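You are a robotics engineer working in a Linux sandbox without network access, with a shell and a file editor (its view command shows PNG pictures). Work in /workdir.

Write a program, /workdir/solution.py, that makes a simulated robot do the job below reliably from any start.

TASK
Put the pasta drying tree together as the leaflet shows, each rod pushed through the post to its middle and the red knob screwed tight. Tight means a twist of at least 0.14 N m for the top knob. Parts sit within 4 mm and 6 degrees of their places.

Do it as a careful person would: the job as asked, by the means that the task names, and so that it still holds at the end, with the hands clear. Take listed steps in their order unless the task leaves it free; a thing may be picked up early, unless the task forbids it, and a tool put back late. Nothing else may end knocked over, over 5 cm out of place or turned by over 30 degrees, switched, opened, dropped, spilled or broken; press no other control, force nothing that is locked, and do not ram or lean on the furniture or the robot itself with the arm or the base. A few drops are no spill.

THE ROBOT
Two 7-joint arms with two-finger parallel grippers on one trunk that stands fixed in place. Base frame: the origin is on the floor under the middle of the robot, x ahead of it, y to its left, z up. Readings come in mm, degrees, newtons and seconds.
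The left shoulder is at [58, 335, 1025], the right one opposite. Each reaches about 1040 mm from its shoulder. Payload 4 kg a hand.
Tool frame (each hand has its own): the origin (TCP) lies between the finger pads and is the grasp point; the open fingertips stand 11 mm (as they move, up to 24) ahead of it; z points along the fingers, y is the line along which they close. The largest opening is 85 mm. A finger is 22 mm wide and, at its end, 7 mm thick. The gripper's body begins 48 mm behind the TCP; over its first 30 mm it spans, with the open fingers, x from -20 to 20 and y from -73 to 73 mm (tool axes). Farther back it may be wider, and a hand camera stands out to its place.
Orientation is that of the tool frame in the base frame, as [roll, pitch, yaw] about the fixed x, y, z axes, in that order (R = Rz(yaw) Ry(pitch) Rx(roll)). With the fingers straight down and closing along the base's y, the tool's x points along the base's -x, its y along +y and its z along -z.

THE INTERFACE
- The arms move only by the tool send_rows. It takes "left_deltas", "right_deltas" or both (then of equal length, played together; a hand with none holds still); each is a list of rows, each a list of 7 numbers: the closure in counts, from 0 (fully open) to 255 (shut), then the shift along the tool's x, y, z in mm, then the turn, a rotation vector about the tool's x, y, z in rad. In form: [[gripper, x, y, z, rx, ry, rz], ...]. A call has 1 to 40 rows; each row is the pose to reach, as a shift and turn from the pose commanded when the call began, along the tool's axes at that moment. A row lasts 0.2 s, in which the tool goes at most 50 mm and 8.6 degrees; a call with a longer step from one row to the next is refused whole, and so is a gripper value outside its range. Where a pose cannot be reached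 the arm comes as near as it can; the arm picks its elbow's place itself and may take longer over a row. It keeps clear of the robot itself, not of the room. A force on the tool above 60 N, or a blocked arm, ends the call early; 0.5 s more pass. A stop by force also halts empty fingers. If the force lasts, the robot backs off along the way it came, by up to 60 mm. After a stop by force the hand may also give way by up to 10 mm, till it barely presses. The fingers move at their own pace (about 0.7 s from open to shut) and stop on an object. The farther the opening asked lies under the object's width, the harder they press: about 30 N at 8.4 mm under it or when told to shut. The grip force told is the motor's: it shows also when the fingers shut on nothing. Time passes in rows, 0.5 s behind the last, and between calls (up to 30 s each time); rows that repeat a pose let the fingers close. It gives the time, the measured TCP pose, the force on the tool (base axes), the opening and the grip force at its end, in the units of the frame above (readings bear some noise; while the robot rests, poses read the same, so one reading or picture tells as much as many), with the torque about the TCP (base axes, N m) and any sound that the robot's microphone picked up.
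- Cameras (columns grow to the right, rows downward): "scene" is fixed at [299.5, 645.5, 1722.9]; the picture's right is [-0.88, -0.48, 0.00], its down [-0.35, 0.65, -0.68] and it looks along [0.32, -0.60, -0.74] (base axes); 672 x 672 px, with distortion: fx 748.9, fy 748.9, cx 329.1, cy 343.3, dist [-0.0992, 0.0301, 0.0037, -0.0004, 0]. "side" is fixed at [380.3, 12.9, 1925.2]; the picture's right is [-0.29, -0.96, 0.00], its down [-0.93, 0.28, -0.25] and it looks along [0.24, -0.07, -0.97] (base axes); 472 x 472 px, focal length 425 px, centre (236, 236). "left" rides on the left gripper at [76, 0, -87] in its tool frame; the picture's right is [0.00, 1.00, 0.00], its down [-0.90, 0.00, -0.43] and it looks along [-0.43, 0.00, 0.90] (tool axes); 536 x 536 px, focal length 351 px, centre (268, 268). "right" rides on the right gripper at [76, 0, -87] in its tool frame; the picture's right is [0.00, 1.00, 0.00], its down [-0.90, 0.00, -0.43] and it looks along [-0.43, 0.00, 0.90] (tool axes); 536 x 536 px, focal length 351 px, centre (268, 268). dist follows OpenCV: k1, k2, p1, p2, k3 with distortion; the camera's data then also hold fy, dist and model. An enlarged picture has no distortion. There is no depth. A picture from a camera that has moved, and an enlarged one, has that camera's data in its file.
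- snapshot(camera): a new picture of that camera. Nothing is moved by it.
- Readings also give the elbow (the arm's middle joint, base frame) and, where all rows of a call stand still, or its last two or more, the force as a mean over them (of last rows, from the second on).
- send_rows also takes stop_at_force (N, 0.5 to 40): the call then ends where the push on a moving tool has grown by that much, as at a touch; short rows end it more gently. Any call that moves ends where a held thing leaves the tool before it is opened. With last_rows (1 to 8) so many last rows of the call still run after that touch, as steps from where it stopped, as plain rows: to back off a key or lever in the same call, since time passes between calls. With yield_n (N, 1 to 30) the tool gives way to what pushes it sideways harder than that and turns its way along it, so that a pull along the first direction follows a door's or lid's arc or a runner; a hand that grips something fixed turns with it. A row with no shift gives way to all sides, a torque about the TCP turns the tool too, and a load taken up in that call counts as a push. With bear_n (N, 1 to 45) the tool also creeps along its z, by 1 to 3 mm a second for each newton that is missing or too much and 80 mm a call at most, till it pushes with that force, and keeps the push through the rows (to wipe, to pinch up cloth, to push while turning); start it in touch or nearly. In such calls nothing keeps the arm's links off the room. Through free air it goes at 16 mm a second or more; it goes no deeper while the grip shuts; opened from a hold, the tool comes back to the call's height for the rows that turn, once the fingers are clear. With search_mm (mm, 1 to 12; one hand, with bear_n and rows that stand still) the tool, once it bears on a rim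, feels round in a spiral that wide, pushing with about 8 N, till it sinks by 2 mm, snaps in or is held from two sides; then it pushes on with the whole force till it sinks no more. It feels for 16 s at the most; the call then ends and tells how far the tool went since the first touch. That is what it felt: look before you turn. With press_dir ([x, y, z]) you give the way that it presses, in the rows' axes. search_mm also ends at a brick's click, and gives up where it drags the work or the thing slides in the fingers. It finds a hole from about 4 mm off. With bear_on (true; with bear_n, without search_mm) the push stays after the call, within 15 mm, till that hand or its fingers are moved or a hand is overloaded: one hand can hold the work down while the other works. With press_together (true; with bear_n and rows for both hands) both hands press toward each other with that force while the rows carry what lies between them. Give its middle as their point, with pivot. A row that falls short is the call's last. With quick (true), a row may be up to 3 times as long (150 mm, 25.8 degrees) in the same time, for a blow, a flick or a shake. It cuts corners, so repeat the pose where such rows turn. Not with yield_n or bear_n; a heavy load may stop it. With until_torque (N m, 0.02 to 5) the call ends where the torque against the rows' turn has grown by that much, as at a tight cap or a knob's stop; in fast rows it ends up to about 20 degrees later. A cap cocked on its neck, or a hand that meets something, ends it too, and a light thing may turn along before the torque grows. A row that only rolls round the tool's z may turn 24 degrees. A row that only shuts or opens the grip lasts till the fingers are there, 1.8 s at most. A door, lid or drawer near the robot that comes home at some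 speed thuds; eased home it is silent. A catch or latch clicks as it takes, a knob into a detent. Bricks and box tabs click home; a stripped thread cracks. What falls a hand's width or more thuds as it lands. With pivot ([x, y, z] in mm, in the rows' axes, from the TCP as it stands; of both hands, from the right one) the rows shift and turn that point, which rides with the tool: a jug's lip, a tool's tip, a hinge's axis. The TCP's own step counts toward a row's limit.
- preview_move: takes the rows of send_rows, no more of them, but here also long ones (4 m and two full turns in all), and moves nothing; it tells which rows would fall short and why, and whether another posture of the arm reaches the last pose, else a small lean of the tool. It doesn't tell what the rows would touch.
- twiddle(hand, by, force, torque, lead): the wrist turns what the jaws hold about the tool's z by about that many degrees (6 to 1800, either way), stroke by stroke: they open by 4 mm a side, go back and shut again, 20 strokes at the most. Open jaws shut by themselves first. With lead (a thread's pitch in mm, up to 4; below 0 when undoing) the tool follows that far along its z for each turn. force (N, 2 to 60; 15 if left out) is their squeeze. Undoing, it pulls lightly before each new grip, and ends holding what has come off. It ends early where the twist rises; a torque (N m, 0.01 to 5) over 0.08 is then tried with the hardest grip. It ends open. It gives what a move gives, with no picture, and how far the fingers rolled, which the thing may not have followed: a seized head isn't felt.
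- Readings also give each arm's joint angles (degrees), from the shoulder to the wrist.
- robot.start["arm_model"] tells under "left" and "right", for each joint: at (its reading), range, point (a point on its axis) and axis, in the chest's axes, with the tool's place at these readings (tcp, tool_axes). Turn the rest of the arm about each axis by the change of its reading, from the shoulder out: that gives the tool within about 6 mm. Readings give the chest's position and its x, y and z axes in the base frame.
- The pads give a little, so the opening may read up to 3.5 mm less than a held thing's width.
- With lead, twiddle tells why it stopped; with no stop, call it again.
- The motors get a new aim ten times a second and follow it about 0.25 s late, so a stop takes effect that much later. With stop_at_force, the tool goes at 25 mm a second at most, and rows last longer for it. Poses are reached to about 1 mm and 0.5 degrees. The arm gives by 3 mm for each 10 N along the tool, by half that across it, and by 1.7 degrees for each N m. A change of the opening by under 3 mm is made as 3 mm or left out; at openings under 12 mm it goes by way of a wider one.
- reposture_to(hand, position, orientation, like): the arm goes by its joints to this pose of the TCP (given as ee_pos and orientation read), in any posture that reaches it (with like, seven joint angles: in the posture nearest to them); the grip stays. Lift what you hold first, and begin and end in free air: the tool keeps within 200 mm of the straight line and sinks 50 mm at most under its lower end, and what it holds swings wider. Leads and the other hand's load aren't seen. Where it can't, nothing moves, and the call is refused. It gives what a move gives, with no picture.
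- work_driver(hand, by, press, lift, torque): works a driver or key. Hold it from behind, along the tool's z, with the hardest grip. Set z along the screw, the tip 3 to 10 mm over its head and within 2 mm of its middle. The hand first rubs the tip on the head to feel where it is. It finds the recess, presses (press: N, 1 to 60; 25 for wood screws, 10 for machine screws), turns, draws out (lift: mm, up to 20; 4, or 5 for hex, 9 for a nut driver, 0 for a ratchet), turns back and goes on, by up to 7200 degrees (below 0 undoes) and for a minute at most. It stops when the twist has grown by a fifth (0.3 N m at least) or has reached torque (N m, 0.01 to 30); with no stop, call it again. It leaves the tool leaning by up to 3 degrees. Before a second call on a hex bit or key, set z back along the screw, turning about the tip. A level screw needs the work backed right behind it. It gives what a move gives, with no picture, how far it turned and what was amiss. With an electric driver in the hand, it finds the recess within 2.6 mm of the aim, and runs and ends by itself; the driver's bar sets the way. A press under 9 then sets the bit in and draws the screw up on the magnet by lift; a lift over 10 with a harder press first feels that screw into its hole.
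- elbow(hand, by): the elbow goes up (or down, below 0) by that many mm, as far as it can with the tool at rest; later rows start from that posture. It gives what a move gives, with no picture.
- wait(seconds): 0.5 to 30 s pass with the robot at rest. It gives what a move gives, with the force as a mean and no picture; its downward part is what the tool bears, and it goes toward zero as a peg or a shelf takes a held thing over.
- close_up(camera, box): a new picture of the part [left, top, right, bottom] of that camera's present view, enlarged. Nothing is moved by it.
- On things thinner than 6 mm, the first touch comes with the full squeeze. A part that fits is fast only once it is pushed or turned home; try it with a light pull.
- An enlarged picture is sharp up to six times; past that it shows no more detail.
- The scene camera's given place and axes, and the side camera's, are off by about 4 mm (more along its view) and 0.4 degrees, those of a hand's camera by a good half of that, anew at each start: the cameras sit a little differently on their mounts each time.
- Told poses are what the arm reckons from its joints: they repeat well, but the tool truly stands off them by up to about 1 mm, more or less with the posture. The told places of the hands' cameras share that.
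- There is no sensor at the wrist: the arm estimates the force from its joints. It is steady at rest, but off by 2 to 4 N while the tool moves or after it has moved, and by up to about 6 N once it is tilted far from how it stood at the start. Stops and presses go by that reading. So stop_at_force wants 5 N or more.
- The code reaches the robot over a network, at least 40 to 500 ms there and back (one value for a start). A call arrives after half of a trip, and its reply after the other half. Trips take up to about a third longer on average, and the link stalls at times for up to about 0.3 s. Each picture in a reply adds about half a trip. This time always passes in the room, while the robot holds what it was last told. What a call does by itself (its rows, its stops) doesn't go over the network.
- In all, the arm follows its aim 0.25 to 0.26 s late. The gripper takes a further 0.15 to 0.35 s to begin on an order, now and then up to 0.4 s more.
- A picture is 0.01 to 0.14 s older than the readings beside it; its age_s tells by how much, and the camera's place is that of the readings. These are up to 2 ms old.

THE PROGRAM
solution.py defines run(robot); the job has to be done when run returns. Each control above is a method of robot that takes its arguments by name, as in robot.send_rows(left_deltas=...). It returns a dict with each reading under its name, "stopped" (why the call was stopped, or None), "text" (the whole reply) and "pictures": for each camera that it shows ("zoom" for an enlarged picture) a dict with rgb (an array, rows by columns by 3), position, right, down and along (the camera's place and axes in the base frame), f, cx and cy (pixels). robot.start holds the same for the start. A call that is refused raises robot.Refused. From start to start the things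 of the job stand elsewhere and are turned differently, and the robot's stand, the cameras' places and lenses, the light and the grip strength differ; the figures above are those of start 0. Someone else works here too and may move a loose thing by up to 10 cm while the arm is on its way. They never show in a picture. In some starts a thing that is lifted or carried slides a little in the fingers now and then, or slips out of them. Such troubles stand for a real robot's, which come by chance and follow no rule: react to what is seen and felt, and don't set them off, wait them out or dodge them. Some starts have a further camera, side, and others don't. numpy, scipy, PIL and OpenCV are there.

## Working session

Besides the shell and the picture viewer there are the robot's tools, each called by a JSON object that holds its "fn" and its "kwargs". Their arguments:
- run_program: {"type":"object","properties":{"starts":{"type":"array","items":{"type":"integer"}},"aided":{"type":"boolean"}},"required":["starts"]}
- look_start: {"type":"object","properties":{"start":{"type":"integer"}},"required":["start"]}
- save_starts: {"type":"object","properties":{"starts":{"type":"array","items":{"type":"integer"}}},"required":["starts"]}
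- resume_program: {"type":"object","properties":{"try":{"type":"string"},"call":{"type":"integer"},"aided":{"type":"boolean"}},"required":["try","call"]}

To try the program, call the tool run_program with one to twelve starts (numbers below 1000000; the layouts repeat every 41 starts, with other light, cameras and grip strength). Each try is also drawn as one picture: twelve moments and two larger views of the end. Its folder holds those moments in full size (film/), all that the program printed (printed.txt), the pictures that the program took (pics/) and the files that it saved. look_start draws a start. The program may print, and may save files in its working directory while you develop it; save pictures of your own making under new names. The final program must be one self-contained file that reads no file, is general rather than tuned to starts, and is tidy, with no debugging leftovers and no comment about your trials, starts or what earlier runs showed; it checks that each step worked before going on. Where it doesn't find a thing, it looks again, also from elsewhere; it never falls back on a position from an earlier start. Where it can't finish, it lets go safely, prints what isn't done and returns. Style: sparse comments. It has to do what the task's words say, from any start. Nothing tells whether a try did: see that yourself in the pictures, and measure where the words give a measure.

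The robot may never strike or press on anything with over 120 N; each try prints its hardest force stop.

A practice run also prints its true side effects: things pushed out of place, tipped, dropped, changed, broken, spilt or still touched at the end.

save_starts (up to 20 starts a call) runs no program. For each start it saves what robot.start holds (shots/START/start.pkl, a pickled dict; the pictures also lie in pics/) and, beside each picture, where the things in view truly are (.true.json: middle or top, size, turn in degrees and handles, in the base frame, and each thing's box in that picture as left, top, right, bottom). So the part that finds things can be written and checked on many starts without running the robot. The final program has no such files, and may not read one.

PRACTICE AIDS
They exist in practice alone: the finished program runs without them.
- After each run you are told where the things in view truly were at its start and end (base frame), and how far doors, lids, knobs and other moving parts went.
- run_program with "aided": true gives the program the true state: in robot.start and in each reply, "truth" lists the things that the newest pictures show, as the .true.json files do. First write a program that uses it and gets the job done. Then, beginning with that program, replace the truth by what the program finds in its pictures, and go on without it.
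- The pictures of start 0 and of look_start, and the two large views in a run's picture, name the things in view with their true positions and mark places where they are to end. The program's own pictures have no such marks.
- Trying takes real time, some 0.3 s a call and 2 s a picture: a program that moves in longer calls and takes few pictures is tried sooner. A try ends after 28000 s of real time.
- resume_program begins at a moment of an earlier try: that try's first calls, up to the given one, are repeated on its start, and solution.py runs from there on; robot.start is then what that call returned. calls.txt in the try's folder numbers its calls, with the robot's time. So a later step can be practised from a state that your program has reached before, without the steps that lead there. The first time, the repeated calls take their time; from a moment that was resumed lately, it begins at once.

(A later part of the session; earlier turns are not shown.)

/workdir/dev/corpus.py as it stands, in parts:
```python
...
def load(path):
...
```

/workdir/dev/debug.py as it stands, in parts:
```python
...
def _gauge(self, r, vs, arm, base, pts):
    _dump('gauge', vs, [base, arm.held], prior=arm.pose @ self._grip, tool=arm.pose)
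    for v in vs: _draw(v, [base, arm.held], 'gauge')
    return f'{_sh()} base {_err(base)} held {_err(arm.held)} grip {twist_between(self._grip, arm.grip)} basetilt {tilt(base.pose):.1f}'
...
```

```bash
cd /workdir && cp dev/clean_043.py solution.py; grep -vE "^  [0-9]+ repo|^watch|^  preview|^  (glide|swing|reach)" runs/044_start36/log.txt | cut -c1-230 | head -90
```

```text
identify call 66 t=169.9 cpu 24.6 True foot [721.3  -0.7 770. ] 56 post [666.4 190.1 766. ] standing False loose 8 odd [] fitted 0 knob (array([ 756.6, -244.3,  772. ]), 0, array([-1.4,  2.7,  0. ]))
prepare call 66 t=169.9 cpu 31.1 
plan_for call 66 t=169.9 cpu 0.1 right Hold(height=24.0, pitch=55, sink=12.0, rise=0.0) cost -59 at [ 756.6 -244.3  772. ] pick 75/55 place 75/55 roll 0
plan_for call 66 t=169.9 cpu 0.0 left Hold(height=115, pitch=0, sink=12.0, rise=0.0) cost -52 at [666.4 190.1 766. ] pick 169/89 place -34/-0 roll 0
  73 send l [657.7, 189.3, 778.1] F [-1.2, 0.1, 0.0] M [-0.07, -0.18, 0.11] 58.4 [10 57 -6 66  6 58 -8]  
grasp call 74 t=188.7 cpu 0.1 [[92]] [ 1.4 -1.3  0. ] gap 32.0
gauge call 81 t=202.3 cpu 0.5 [[92, 0], [93, 83]] base [-1.6  0.9 -0. ] held [-1.5 -0.4  1.5] grip [-2.1  1.3 -0.2  0.3  0.2 -0.5] basetilt 0.0
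gauge call 84 t=206.8 cpu 0.5 [[95, 0], [97, 86]] base [-1.3  1.1  0. ] held [-0.8 -1.   1.2] grip [-2.1  1.9  0.   0.4  0.2 -0.7] basetilt 0.0
  86 send l [712.8, 2.2, 884.0] F [-0.7, -0.4, -1.8] M [-0.1, 0.17, -0.15] 32.0 [ 11  68 -16 106  16 -80  11] stopped in row 7 (left hand): the force on the tool changed by as much as was asked; the commanded pose now lies on the 
gauge call 89 t=213.6 cpu 0.5 [[93, 0], [97, 80]] base [-1.2  1.4  0.1] held [-0.4 -0.2  1.5] grip [-1.3  1.5 -0.5  0.2 -0.  -0.7] basetilt 0.0
  91 send l [712.2, 2.2, 882.4] F [1.3, 0.8, -4.0] M [0.11, 0.08, 0.01] 32.0 [ 11  68 -16 106  16 -80  12] stopped in row 7 (left hand): the force on the tool changed by as much as was asked; the commanded pose now lies on the row
gauge call 94 t=220.6 cpu 0.5 [[94, 0], [94, 79]] base [-1.3  1.4  0.1] held [-1.5  0.1  2. ] grip [-1.9  1.9 -1.1  0.3  0.1 -0.8] basetilt 0.0
  96 send l [713.3, 2.6, 883.2] F [0.0, -0.8, -4.5] M [0.05, 0.38, -0.05] 32.0 [ 10  68 -16 106  17 -80  11] stopped in row 7 (left hand): the force on the tool changed by as much as was asked; the commanded pose now lies on the r
gauge call 99 t=227.5 cpu 0.5 [[93, 0], [97, 81]] base [-1.1  1.4  0.1] held [-0.9 -0.3  1.1] grip [-2.3  1.3 -0.9 -0.   0.4 -0.8] basetilt 0.0
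  101 send l [712.0, 1.8, 883.0] F [0.7, 0.0, -4.2] M [-0.12, 0.23, -0.1] 32.0 [ 11  68 -16 106  16 -80  12] stopped in row 8 (left hand): the force on the tool changed by as much as was asked; the commanded pose now lies on the r
!! stand_post call 102 t=234.4: the post doesn't go into the foot
  106 send l [657.2, 188.0, 778.0] F [-1.2, 0.5, 0.6] M [-0.31, -0.03, 0.21] 32.0 [14 56  0 67  1 56 -5] stopped in row 14 (left hand): the force on the tool changed by as much as was asked; the commanded pose now lies on the row'
let_go call 108 t=249.8 cpu 0.2 
identify call 125 t=285.4 cpu 28.9 True foot [721.   -0.7 770.1] 56 post [666.4 189.4 766. ] standing False loose 8 odd [] fitted 0 knob (array([ 756.6, -244.3,  772. ]), 0, array([-1.4,  2.7,  0. ]))
plan_for call 125 t=285.4 cpu 0.0 left Hold(height=115, pitch=0, sink=12.0, rise=0.0) cost -52 at [666.4 189.4 766. ] pick 169/89 place -34/-0 roll 0
  132 send l [657.2, 189.0, 777.8] F [-0.8, -2.2, 1.3] M [0.23, 0.06, 0.34] 58.4 [10 57 -7 66  7 57 -9]  
grasp call 133 t=330.4 cpu 0.2 [[93]] [ 1.5 -0.4  0. ] gap 32.0
gauge call 142 t=351.3 cpu 0.5 [[100, 0], [93, 83]] base [-1.4  1.2  0. ] held [-1.6 -0.5  1.1] grip [-1.8  1.7  0.1  0.4  0.3 -0.1] basetilt 0.0
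gauge call 145 t=355.8 cpu 0.5 [[89, 0], [99, 81]] base [-1.2  1.4  0.1] held [-0.9  0.3  1. ] grip [-1.6  1.9 -0.4  0.4  0.2 -0.2] basetilt 0.0
  147 send l [711.8, 2.9, 883.2] F [2.0, 0.7, -2.6] M [0.13, 0.18, -0.23] 32.0 [ 11  68 -15 106  17 -80  11] stopped in row 7 (left hand): the force on the tool changed by as much as was asked; the commanded pose now lies on the r
gauge call 150 t=362.7 cpu 0.5 [[90, 0], [94, 84]] base [-1.2  1.4  0.1] held [-1.   0.4  1.3] grip [-1.3  1.9 -0.4  0.4  0.1 -0.2] basetilt 0.0
  152 send l [712.0, 3.5, 862.9] F [0.2, -0.9, -1.2] M [0.08, 0.39, -0.01] 32.0 [ 11  71 -15 105  18 -81  11] stopped in row 16 (left hand): the force on the tool changed by as much as was asked; the commanded pose now lies on the
stand_post call 155 t=374.6 cpu 2.5 
plan_for call 155 t=374.6 cpu 0.3 right Hold(height=-45, pitch=-38, sink=12, rise=0) cost -36 at [ 692.6 -283.4  769. ] pick -4/52 place 56/52 roll 0
  162 send r [640.4, -281.3, 779.0] F [-1.6, 0.2, 1.6] M [0.03, -0.1, 0.08] 27.6 [ 22  46  19 117   8 -19 -26]  
grasp call 163 t=391.9 cpu 0.1 [[100]] [-0.4  2.1  0. ] gap 10.0
gauge call 172 t=405.4 cpu 0.3 [[97, 0], [90, 98]] base [ 1.6 -3.3 -0. ] held [-1.   0.8  1.1] grip [-0.1  0.1 -0.4 -0.3 -0.2  0.1] basetilt 0.8
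   rel err along 2.0 across 4.5 up 1.1 mounts [array([ 0.6, -1.9, -2.1, -0.1, -0.1, -0. ]), array([ 1.2, -0.4,  0.1, -0.1,  0.1, -0.1])]
  173 send r [604.8, -184.1, 841.4] F [-1.5, 0.2, 1.1] M [-0.03, -0.24, -0.05] 10.0 [-36  55 -56 106  43  16  21]  
  174 send r [610.7, -175.7, 841.1] F [-3.7, 0.5, 0.6] M [-0.09, -0.4, -0.29] 10.0 [-34  55 -56 105  42  16  20] stopped in row 9 (right hand): the force on the tool changed by as much as was asked; the commanded pose now lies on 
gauge call 177 t=414.7 cpu 0.3 [[98, 0], [86, 96]] base [ 1.6 -4.5 -0.1] held [-1.5  0.4  1.4] grip [-0.4  0.2 -0.3 -0.4 -0.8  0.1] basetilt 0.3
   rel err along 2.3 across 5.3 up 1.6 mounts [array([ 0.6, -1.9, -2.1, -0.1, -0.1, -0. ]), array([ 1.2, -0.4,  0.1, -0.1,  0.1, -0.1])]
  178 send r [607.2, -184.2, 843.2] F [-2.0, 0.6, 1.2] M [0.0, -0.29, -0.03] 10.0 [-34  54 -56 105  42  18  21]  
  179 send r [612.3, -176.4, 843.2] F [-0.6, -2.8, 0.7] M [0.27, -0.04, 0.14] 10.0 [-33  54 -55 104  42  18  20] stopped in row 9 (right hand): the force on the tool changed by as much as was asked; the commanded pose now lies on 
gauge call 182 t=423.7 cpu 0.3 [[95, 0], [88, 98]] base [ 1.5 -4.4 -0.2] held [-2.  -1.1  0.8] grip [-0.5 -0.1 -2.6 -0.4 -1.3  0.1] basetilt 0.2
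   rel err along 0.9 across 4.7 up 0.9 mounts [array([ 0.6, -1.9, -2.1, -0.1, -0.1, -0. ]), array([ 1.2, -0.4,  0.1, -0.1,  0.1, -0.1])]
  183 send r [608.9, -182.5, 843.2] F [-1.0, 1.4, 1.5] M [-0.27, -0.24, -0.09] 10.0 [-35  55 -56 104  41  20  22]  
  184 send r [613.0, -177.0, 843.1] F [-2.8, -1.3, 2.7] M [0.0, -0.25, -0.03] 10.0 [-33  55 -56 103  41  20  21] stopped in row 7 (right hand): the force on the tool changed by as much as was asked; the commanded pose now lies on 
gauge call 187 t=432.3 cpu 0.3 [[94, 0], [86, 98]] base [ 1.3 -4.5 -0.2] held [-2.  -1.2  1.2] grip [-0.7 -0.5 -3.1 -0.4 -1.6  0.1] basetilt 0.2
   rel err along 0.9 across 4.7 up 1.3 mounts [array([ 0.6, -1.9, -2.1, -0.1, -0.1, -0. ]), array([ 1.2, -0.4,  0.1, -0.1,  0.1, -0.1])]
  188 send r [608.1, -181.8, 843.6] F [0.0, 0.9, 0.4] M [-0.06, -0.07, 0.02] 10.0 [-34  54 -55 104  40  19  21]  
  189 send r [612.0, -176.0, 843.5] F [-2.0, 0.6, 0.2] M [-0.08, -0.28, -0.13] 10.0 [-32  54 -55 103  40  19  21] stopped in row 7 (right hand): the force on the tool changed by as much as was asked; the commanded pose now lies on
gauge call 192 t=440.9 cpu 0.3 [[95, 0], [90, 98]] base [ 1.6 -4.7 -0.2] held [-2.4 -2.1 -0.2] grip [-0.4 -0.5 -3.1 -0.4 -2.   0.1] basetilt 0.2
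   rel err along 0.0 across 4.8 up -0.1 mounts [array([ 0.6, -1.9, -2.1, -0.1, -0.1, -0. ]), array([ 1.2, -0.4,  0.1, -0.1,  0.1, -0.1])]
  193 send r [609.2, -182.1, 843.7] F [-1.9, -0.7, 0.4] M [0.08, -0.31, -0.08] 10.0 [-34  54 -56 104  40  20  22]  
  194 send r [613.8, -176.7, 843.3] F [-2.3, -1.1, 1.3] M [0.1, -0.25, -0.08] 10.0 [-33  54 -55 103  40  20  22] stopped in row 8 (right hand): the force on the tool changed by as much as was asked; the commanded pose now lies on 
gauge call 197 t=449.6 cpu 0.3 [[97, 0], [88, 98]] base [ 1.8 -4.4 -0.2] held [-2.  -1.9  1.3] grip [-0.6 -0.5 -3.  -0.5 -2.3  0.1] basetilt 0.2
   rel err along -0.1 across 4.5 up 1.4 mounts [array([ 0.6, -1.9, -2.1, -0.1, -0.1, -0. ]), array([ 1.2, -0.4,  0.1, -0.1,  0.1, -0.1])]
  198 send r [608.2, -181.5, 843.2] F [-2.4, -0.7, 0.4] M [0.17, -0.41, -0.04] 10.0 [-33  54 -55 104  40  20  22]  
  199 send r [612.8, -175.7, 843.2] F [-3.8, -1.1, 0.8] M [0.14, -0.4, -0.01] 10.0 [-32  54 -54 103  39  20  22] stopped in row 8 (right hand): the force on the tool changed by as much as was asked; the commanded pose now lies on 
gauge call 202 t=458.4 cpu 0.3 [[95, 0], [84, 96]] base [ 1.7 -4.  -0.2] held [-2.1 -1.6  0.9] grip [-1.2 -0.8 -3.  -0.4 -2.9  0.1] basetilt 0.2
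   rel err along -0.1 across 4.5 up 1.0 mounts [array([ 0.6, -1.9, -2.1, -0.1, -0.1, -0. ]), array([ 1.2, -0.4,  0.1, -0.1,  0.1, -0.1])]
  203 send r [608.4, -180.7, 845.7] F [0.5, -1.3, 2.0] M [0.08, -0.06, 0.11] 10.0 [-32  53 -55 103  39  21  22]  
  204 send r [612.4, -175.0, 845.5] F [0.1, -1.1, 1.8] M [-0.01, 0.0, 0.15] 10.0 [-31  53 -54 102  39  21  22] stopped in row 7 (right hand): the force on the tool changed by as much as was asked; the commanded pose now lies on th
gauge call 207 t=467.1 cpu 0.3 [[98, 0], [85, 98]] base [ 2.1 -4.2 -0.2] held [-1.4 -1.5  0.7] grip [-1.  -0.7 -3.2 -0.3 -3.1  0.1] basetilt 0.2
   rel err along 0.3 across 4.4 up 0.9 mounts [array([ 0.6, -1.9, -2.1, -0.1, -0.1, -0. ]), array([ 1.2, -0.4,  0.1, -0.1,  0.1, -0.1])]
  208 send r [608.4, -180.9, 846.0] F [-1.2, -0.1, -1.4] M [0.14, -0.36, 0.15] 10.0 [-32  53 -55 103  38  21  22]  
  209 send r [612.3, -174.9, 846.1] F [-1.3, 0.2, 0.2] M [-0.02, -0.12, -0.06] 10.0 [-31  53 -54 102  38  21  22] stopped in row 7 (right hand): the force on the tool changed by as much as was asked; the commanded pose now lies on
!! thread_rod call 210 t=475.5: rod 1 doesn't go into the post
  214 send r [643.7, -280.7, 779.1] F [-1.4, -1.2, 3.1] M [0.05, -0.34, 0.16] 10.0 [ 21  45  18 114  15 -12 -32]  
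let_go call 216 t=490.1 cpu 0.2 
!! measure_rods call 236 t=536.1: rod 1 isn't to be seen in the post
identify call 236 t=536.1 cpu 13.7 True foot [722.7  -3.1 770.1] 146 post [722.9  -3.6 871.2] standing True loose 8 odd [] fitted 0 knob (array([ 756.6, -244.3,  772. ]), 0, array([-1.4,  2.7,  0. ]))
plan_for call 236 t=536.1 cpu 0.4 right Hold(height=-45, pitch=-38, sink=12, rise=0) cost -37 at [ 695.8 -282.9  769. ] pick -4/52 place 56/52 roll 0
  244 send r [642.9, -280.9, 778.7] F [-1.5, -0.5, 2.1] M [0.13, -0.1, 0.11] 28.4 [  9  45   1 116 -22 -20  10]  
grasp call 245 t=567.0 cpu 0.1 [[100]] [-0.8  1.8  0. ] gap 10.0
gauge call 252 t=579.0 cpu 0.3 [[97, 0], [88, 96]] base [ 1.9 -4.1 -0.2] held [-1.3  0.8  1. ] grip [-0.3  0.3 -0.6 -0.2 -0.3 -0.2] basetilt 0.4
   rel err along 2.3 across 5.4 up 1.1 mounts [array([ 0.6, -1.9, -2.1, -0.1, -0.1, -0. ]), array([ 1.2, -0.4,  0.1, -0.1,  0.1, -0.1])]
  253 send r [606.5, -184.1, 843.0] F [-0.3, -1.8, 0.6] M [0.14, -0.17, 0.08] 10.0 [-30  50 -46 105   8  15  52]  
  254 send r [612.6, -176.1, 841.7] F [-1.5, 0.7, 0.3] M [-0.1, -0.2, 0.05] 10.0 [-28  50 -45 104   8  15  51] stopped in row 9 (right hand): the force on the tool changed by as much as was asked; the commanded pose now lies on th
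gauge call 257 t=588.4 cpu 0.3 [[93, 0], [88, 98]] base [ 2.1 -4.  -0.2] held [-1.4  0.7  1.8] grip [-0.4  0.3 -0.2 -0.3 -0.7 -0.2] basetilt 0.2
   rel err along 2.0 across 5.6 up 2.0 mounts [array([ 0.6, -1.9, -2.1, -0.1, -0.1, -0. ]), array([ 1.2, -0.4,  0.1, -0.1,  0.1, -0.1])]
  258 send r [608.4, -185.3, 844.0] F [-2.5, 0.4, 0.4] M [-0.15, -0.39, -0.18] 10.0 [-30  50 -46 105   8  14  51]  
  259 send r [613.6, -176.8, 843.8] F [-2.0, -2.6, 2.0] M [0.19, -0.3, 0.01] 10.0 [-28  50 -45 104   8  14  51] stopped in row 8 (right hand): the force on the tool changed by as much as was asked; the commanded pose now lies on t
gauge call 262 t=597.1 cpu 0.3 [[93, 0], [84, 98]] base [ 1.7 -3.6 -0.2] held [-2.6 -1.3  0.6] grip [-0.  -0.  -2.7 -0.4 -0.8 -0.2] basetilt 0.2
   rel err along -0.4 across 4.9 up 0.8 mounts [array([ 0.6, -1.9, -2.1, -0.1, -0.1, -0. ]), array([ 1.2, -0.4,  0.1, -0.1,  0.1, -0.1])]
  263 send r [607.6, -181.7, 844.0] F [-0.3, 0.2, 0.1] M [0.06, -0.27, 0.05] 10.0 [-29  49 -45 105   8  15  50]  
  264 send r [612.0, -175.4, 843.7] F [-0.8, -2.2, -0.3] M [0.13, -0.17, 0.15] 10.0 [-27  49 -44 104   8  15  50] stopped in row 8 (right hand): the force on the tool changed by as much as was asked; the commanded pose now lies on
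gauge call 267 t=605.8 cpu 0.3 [[97, 0], [90, 98]] base [ 1.8 -3.6 -0.2] held [-2.3 -1.3  0.3] grip [-0.3 -0.3 -2.7 -0.4 -1.3 -0.2] basetilt 0.2
   rel err along -0.3 across 4.7 up 0.5 mounts [array([ 0.6, -1.9, -2.1, -0.1, -0.1, -0. ]), array([ 1.2, -0.4,  0.1, -0.1,  0.1, -0.1])]
  268 send r [608.0, -181.2, 844.6] F [-2.0, -0.3, -0.1] M [0.08, -0.27, 0.0] 10.0 [-29  49 -45 105   8  15  50]  
  269 send r [612.1, -175.3, 844.3] F [-2.5, -0.2, -2.1] M [0.09, -0.48, -0.05] 10.0 [-28  49 -45 104   8  15  50] stopped in row 7 (right hand): the force on the tool changed by as much as was asked; the commanded pose now lies o
gauge call 272 t=614.6 cpu 0.3 [[94, 0], [86, 98]] base [ 1.9 -4.1 -0.2] held [-1.9 -1.1  0.4] grip [-0.5 -0.5 -2.6 -0.5 -1.4 -0.3] basetilt 0.2
   rel err along 0.4 across 4.8 up 0.6 mounts [array([ 0.6, -1.9, -2.1, -0.1, -0.1, -0. ]), array([ 1.2, -0.4,  0.1, -0.1,  0.1, -0.1])]
  273 send r [609.7, -182.2, 843.2] F [-2.6, -1.6, -0.4] M [0.19, -0.44, -0.06] 10.0 [-28  49 -44 104   9  16  50]  
```

```bash
cd /workdir && grep -E "^gauge|rel err|^plan_for|^!!|^identify" runs/044_start33/log.txt | cut -c1-230 | head -30
```

```text
identify call 66 t=144.4 cpu 23.9 True foot [743.7 -53.9 770. ] 78 post [674.8 143.8 766. ] standing False loose 8 odd [] fitted 0 knob (array([ 714.3, -153. ,  760.6]), 159, array([-0.1,  0.4,  1.5]))
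identify call 118 t=274.9 cpu 24.7 True foot [744.  -53.8 770. ] 78 post [674.9 144.2 766. ] standing False loose 8 odd [] fitted 0 knob (array([ 566.7, -281.8,  767.5]), 71, array([ 0.8,  0.7, -0.1]))
plan_for call 118 t=274.9 cpu 42.9 right Hold(height=24.0, pitch=55, sink=12.0, rise=0.0) cost -47 at [ 566.7 -281.8  767.5] pick -53/54 place 60/55 roll -0
plan_for call 118 t=274.9 cpu 0.1 left Hold(height=115, pitch=0, sink=12.0, rise=0.0) cost -42 at [674.9 144.2 766. ] pick 0/89 place -12/-0 roll 0
gauge call 136 t=303.1 cpu 0.5 [[89, 0], [95, 92]] base [ 0.4  0.4 -0.2] held [0.2 0.2 1.6] grip [ 0.4  0.3  0.7  0.1 -0.1 -0.3] basetilt 0.0
gauge call 139 t=306.0 cpu 0.6 [[86, 0], [92, 92]] base [ 0.3  0.7 -0.3] held [-0.  -0.3  0.4] grip [ 0.2  0.4  0.5  0.  -0.1 -0.4] basetilt 0.0
plan_for call 144 t=315.9 cpu 0.5 right Hold(height=-45, pitch=-38, sink=12, rise=0) cost -35 at [ 691.8 -451.5  769. ] pick 5/52 place 78/52 roll 0
gauge call 162 t=340.9 cpu 0.3 [[98, 0], [88, 95]] base [ 1.7 -0.5 -0.6] held [-0.1  0.8 -0.2] grip [ 0.8 -0.1  1.5 -0.1 -0.2  0.2] basetilt 0.1
   rel err along 0.8 across 2.1 up 0.4 mounts [array([-0.2,  0.4, -4.9, -0. ,  0.2,  0. ]), array([ 1.1, -0. ,  8.4,  0. ,  0. , -0.4])]
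plan_for call 169 t=356.0 cpu 0.5 left Hold(height=-45, pitch=-38, sink=12, rise=0) cost -40 at [679.6 212.1 769. ] pick 1/52 place -11/52 roll -0
gauge call 190 t=391.2 cpu 0.3 [[93, 27], [82, 100]] base [-0.7 -0.6  0.4] held [-0.1 -1.1 -0.2] grip [ 0.7 -0.2 -0.6 -0.1 -0.2 -0.1] basetilt 0.3
   rel err along 0.7 across -0.4 up -0.5 mounts [array([-0.2,  0.4, -4.9, -0. ,  0.2,  0. ]), array([ 1.1, -0. ,  8.4,  0. ,  0. , -0.4])]
```

```bash
cd /workdir && for d in runs/*; do n=$(ls $d | grep -c '_gauge.pkl'); [ $n -gt 0 ] && echo -n "$(basename $d):$n "; done; echo; ls dev/t_*.py | tr '\n' ' '; echo; cat dev/t_insp.py | head -60; nproc; free -g | head -2
```

```text
024_start1:37 024_start3:13 024_start7:19 026_start0:13 026_start1:12 026_start11:14 026_start15:13 027_start43:4 027_start45:14 027_start46:23 027_start47:3 027_start49:13 027_start50:12 027_start51:12 028_start43:13 028_start46:15 028_start47:13 028_start48:12 029_start44:12 029_start53:14 029_start54:12 029_start55:20 030_start58:12 030_start59:15 030_start60:14 031_start48:14 031_start57:12 032_start57:14 032_start82:13 032_start83:13 032_start86:12 033_start84:10 033_start85:13 033_start87:25 033_start88:12 034_start87:12 034_start90:15 034_start91:13 037_start20:14 037_start21:9 037_start22:12 039_start22:4 044_start33:4 044_start36:24 
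dev/t_48.py dev/t_all.py dev/t_cal.py dev/t_carry.py dev/t_depth.py dev/t_ends.py dev/t_fake.py dev/t_foot.py dev/t_fp.py dev/t_gauge.py dev/t_hold.py dev/t_hold2.py dev/t_insp.py dev/t_k.py dev/t_knob.py dev/t_l22.py dev/t_lay.py dev/t_lay2.py dev/t_meas.py dev/t_moved.py dev/t_nw.py dev/t_nw2.py dev/t_nw3.py dev/t_off.py dev/t_off2.py dev/t_one.py dev/t_post.py dev/t_rev.py dev/t_rk.py dev/t_rod.py dev/t_rods.py dev/t_screw.py dev/t_slide.py dev/t_stray.py dev/t_stroke.py dev/t_under.py dev/t_view.py 
from corpus import *
files = sorted(sum((glob.glob(f'/workdir/runs/{p}*/d*_rods.pkl') for p in sys.argv[1:]), []))
def hole(post, i): return post.pose @ frame(HOLES[i] * UP, hole_axis(i))
rng = np.random.default_rng(0); R = {0: [], 1: []}
for f in files:
    d = load(f); post = d['parts'][0]; view = d['views'][0] if d['views'] else None
    tp = d['truth'].get('drilled post')
    if not view or not tp or tp[0]['tilt']: continue
    P0 = shifted(post.pose, heading(rng.uniform(0, 360)) * (0 if '039' in f else 3))
    for deep in (0, 1):
        post.pose = P0; facing = frame(post.pose[:3, 3], UP, view.eye - post.middle)
        s = track([view], post, facing, (1.5, 1.5, .5, .3, .3, .4), (1, 12, .7), *[(0, 5, 1)] * deep)[0]
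        for i, rod in zip(d['idx'], d['parts'][1:]):
            H = hole(post, i)
            ts = [np.array(t['centre']) for t in d['truth'].get('drying rod', []) if abs(t['centre'][2] - H[2, 3]) < 3]
            if not ts: continue
            true = (ts[0] - tp[0]['centre']) * [1, 1, 0] @ H[:3, 2]
            if abs(true) > 12: continue
            rod.pose = H; q = fit_threaded(view, rod, H, 30)
            R[deep].append(((rod.middle - H[:3, 3]) @ H[:3, 2] - true, q, q + ridge(view, rod), np.degrees(np.arcsin(unit(view.eye - H[:3, 3])[2])), np.linalg.norm((post.middle - tp[0]['centre'])[:2])))
for deep, r in R.items():
    r = np.array(r)
    for m in (r[:, 3] < 35, r[:, 3] >= 35):
        if m.any(): print(deep, m.sum(), f'rms {np.sqrt((r[m, 0] ** 2).mean()):.2f} max {abs(r[m, 0]).max():.1f} share<.7 {(r[m, 1] < .7).sum()} missing {(r[m, 2] < .9).sum()} post err {r[m, 4].mean():.1f} {r[m, 4].max():.1f}')
2
               total        used        free      shared  buff/cache   available
Mem:               3           0           3           0           0           3
```

```bash
cd /workdir/dev && cat corpus.py t_gauge.py; python3 - <<'P'
import pickle,glob
f=sorted(glob.glob('/workdir/runs/044_start36/d*_gauge.pkl'))[9]
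d=pickle.load(open(f,'rb')); print(d.keys()); print(d['truth'].get('marble foot'), d['truth']['drilled post'], d['truth']['drying rod'][:1]); print([ (n) for n,_,_ in d['views'][1]['screens']])
P
```

```text
from off import *
import pickle
class Thing: pass
def load(path):
    d = pickle.load(open(path, 'rb'))
    parts = [globals()[k](T) for k, _, T in d['parts']]
    ids = {i: p for (_, i, _), p in zip(d['parts'], parts)}
    vs = []
    for l in d['views']:
        v = View.__new__(View); v.rgb = cv2.imdecode(l['png'], 1).astype(np.float32); v.size = len(v.rgb); v.lens = l['lens']
        v.arm = FA(l['name']); v.tool = l['tool']; v.seat = inv(l['tool']) @ l['camera']; v.slopes = {}
        v.screens = [(ids.get(i, n), b) for n, i, b in l['screens']]; vs.append(v)
    d['views'], d['parts'], d['path'] = vs, parts, path[14:]
    return d
def rod_cases(pattern='024_*'):
    out = []
    for f in sorted(glob.glob(f'/workdir/runs/{pattern}/d*_*.pkl')):
        d = load(f); v = d['views'][0]
        for k, rod in enumerate(d['parts']):
            if not isinstance(rod, Rod): continue
            guess = Rod(d['prior'] if 'prior' in d else rod.pose)
            ts = [np.array(t['centre']) for t in d['truth'].get('drying rod', [])]
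            ts = [t for t in ts if np.linalg.norm(np.cross(t - guess.middle, guess.axis)) < 8]
            if not ts: continue
            rod.pose = along(guess.pose, (ts[0] - guess.middle) @ guess.axis)
            sweep([v], rod, rod.pose, (0, 4, .5), (4, 2, .25))
            out.append((d['path'], v, rod, 'prior' in d))
    return out
def strip_of(v, rod, L=200, A=10):
    run = np.arange(-L, L + 1); line = rod.middle + run[:, None] * rod.axis
    across = np.arange(-A, A + 1)[:, None, None] * unit(np.cross(v.eye - rod.middle, rod.axis))
    return cv2.remap(v.rgb, v.project(line + across).astype(np.float32), None, cv2.INTER_LINEAR), v.sees(rod, line)
if __name__ == '__main__':
    cs = rod_cases(); print(len(cs)); rows = []
    for path, v, rod, held in cs[::3][:32]:
        s, seen = strip_of(v, rod); s = s.astype(np.uint8)[..., ::-1].copy(); s[0, ~seen] = (255, 0, 0); s[:2, [60, 340]] = (0, 255, 0)
        s = cv2.resize(s, None, fx=2, fy=2); cv2.putText(s, path[4:-4], (0, 10), 0, .35, (0, 255, 255)); rows.append(np.pad(s, ((0, 3), (0, 6), (0, 0))))
    rows += [0 * rows[0]] * (len(rows) % 2)
    cv2.imwrite('/tmp/a.png', np.hstack([np.vstack(rows[:len(rows) // 2]), np.vstack(rows[len(rows) // 2:])]))
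from corpus import *
rng = np.random.default_rng(1)
N = {Foot: ('marble foot', -15), Post: ('drilled post', 131), Rod: ('drying rod', 0), Knob: ('top knob', 20)}
def err(d, part):
    name, c = N[type(part)]; ts = d['truth'].get(name)
    return min((apply(part.pose, c * UP) - t['centre'] for t in ts), key=np.linalg.norm) if ts else np.full(3, np.nan)
for f in sorted(glob.glob(f'/workdir/runs/{sys.argv[1]}/d*_gauge.pkl')):
    d = load(f); base, part = d['parts']; vs = d['views']; B = base.pose
    part.pose = d['prior']
    sh = fit_held(vs, base, part, d['tool']); ref = part.pose; out = []
    e = err(d, part); eb = err(d, base)
    pads = apply(inv(ref), along(d['tool'], 12)[:3, 3])[2]
    jaws = frame(apply(ref, pads * UP), ref[:3, 2], np.cross(d['tool'][:3, 1], ref[:3, 2]))
    for k in range(4):
        tw = rng.uniform(-1, 1, 6) * [6, 0, 8, 0, 8, 0]
        part.pose = nudged(jaws, tw) @ inv(jaws) @ ref; base.pose = nudged(B, rng.uniform(-1, 1, 6) * [5, 5, 0, 0, 0, 2])
        s = fit_held(vs, base, part, d['tool']); t = twist_between(ref, part.pose)
        ok = np.linalg.norm(t[:2]) < 1.2 and abs(t[2]) < 2.5 and np.linalg.norm(t[3:5]) < (3 if isinstance(part, Knob) else .6)
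        out.append('.' if ok else f'[{np.linalg.norm(t[:2]):.0f} {t[2]:.0f} {np.linalg.norm(t[3:5]):.0f}d s{s.min():.2f}]')
    print(d['path'][4:-10], part.name, sh, 'base', eb.round(1), 'held', e.round(1), ''.join(out))
dict_keys(['views', 'parts', 'truth', 'prior', 'tool'])
[{'name': 'marble foot', 'centre': [723.0, -3.0, 755.0], 'size': [160.0, 160.0, 30.0], 'yaw': 56.0, 'tilt': 0, 'foot_top_z': [740.0, 770.0]}] [{'name': 'drilled post', 'centre': [723.0, -3.0, 877.0], 'size': [32.0, 32.0, 262.0], 'yaw': -124.0, 'tilt': 0, 'foot_top_z': [746.0, 1008.0]}] [{'name': 'drying rod', 'centre': [703.0, 388.0, 769.0], 'size': [10.0, 10.0, 280.0], 'yaw': -99.0, 'tilt': 90, 'foot_top_z': [764.0, 774.0]}]
['left', 'left', 'left', 'left', 'left', 'left', 'left', 'left', 'left', 'left', 'left', 'left', 'left', 'left', 'right', 'right', 'right', 'right', 'right', 'right', 'right', 'right', 'right', 'right', 'right', 'right', 'right', 'right', 'foot', 'post', 'post', 'knob', 'rod', 'rod', 'rod', 'rod', 'rod', 'rod', 'rod', 'rod']
```

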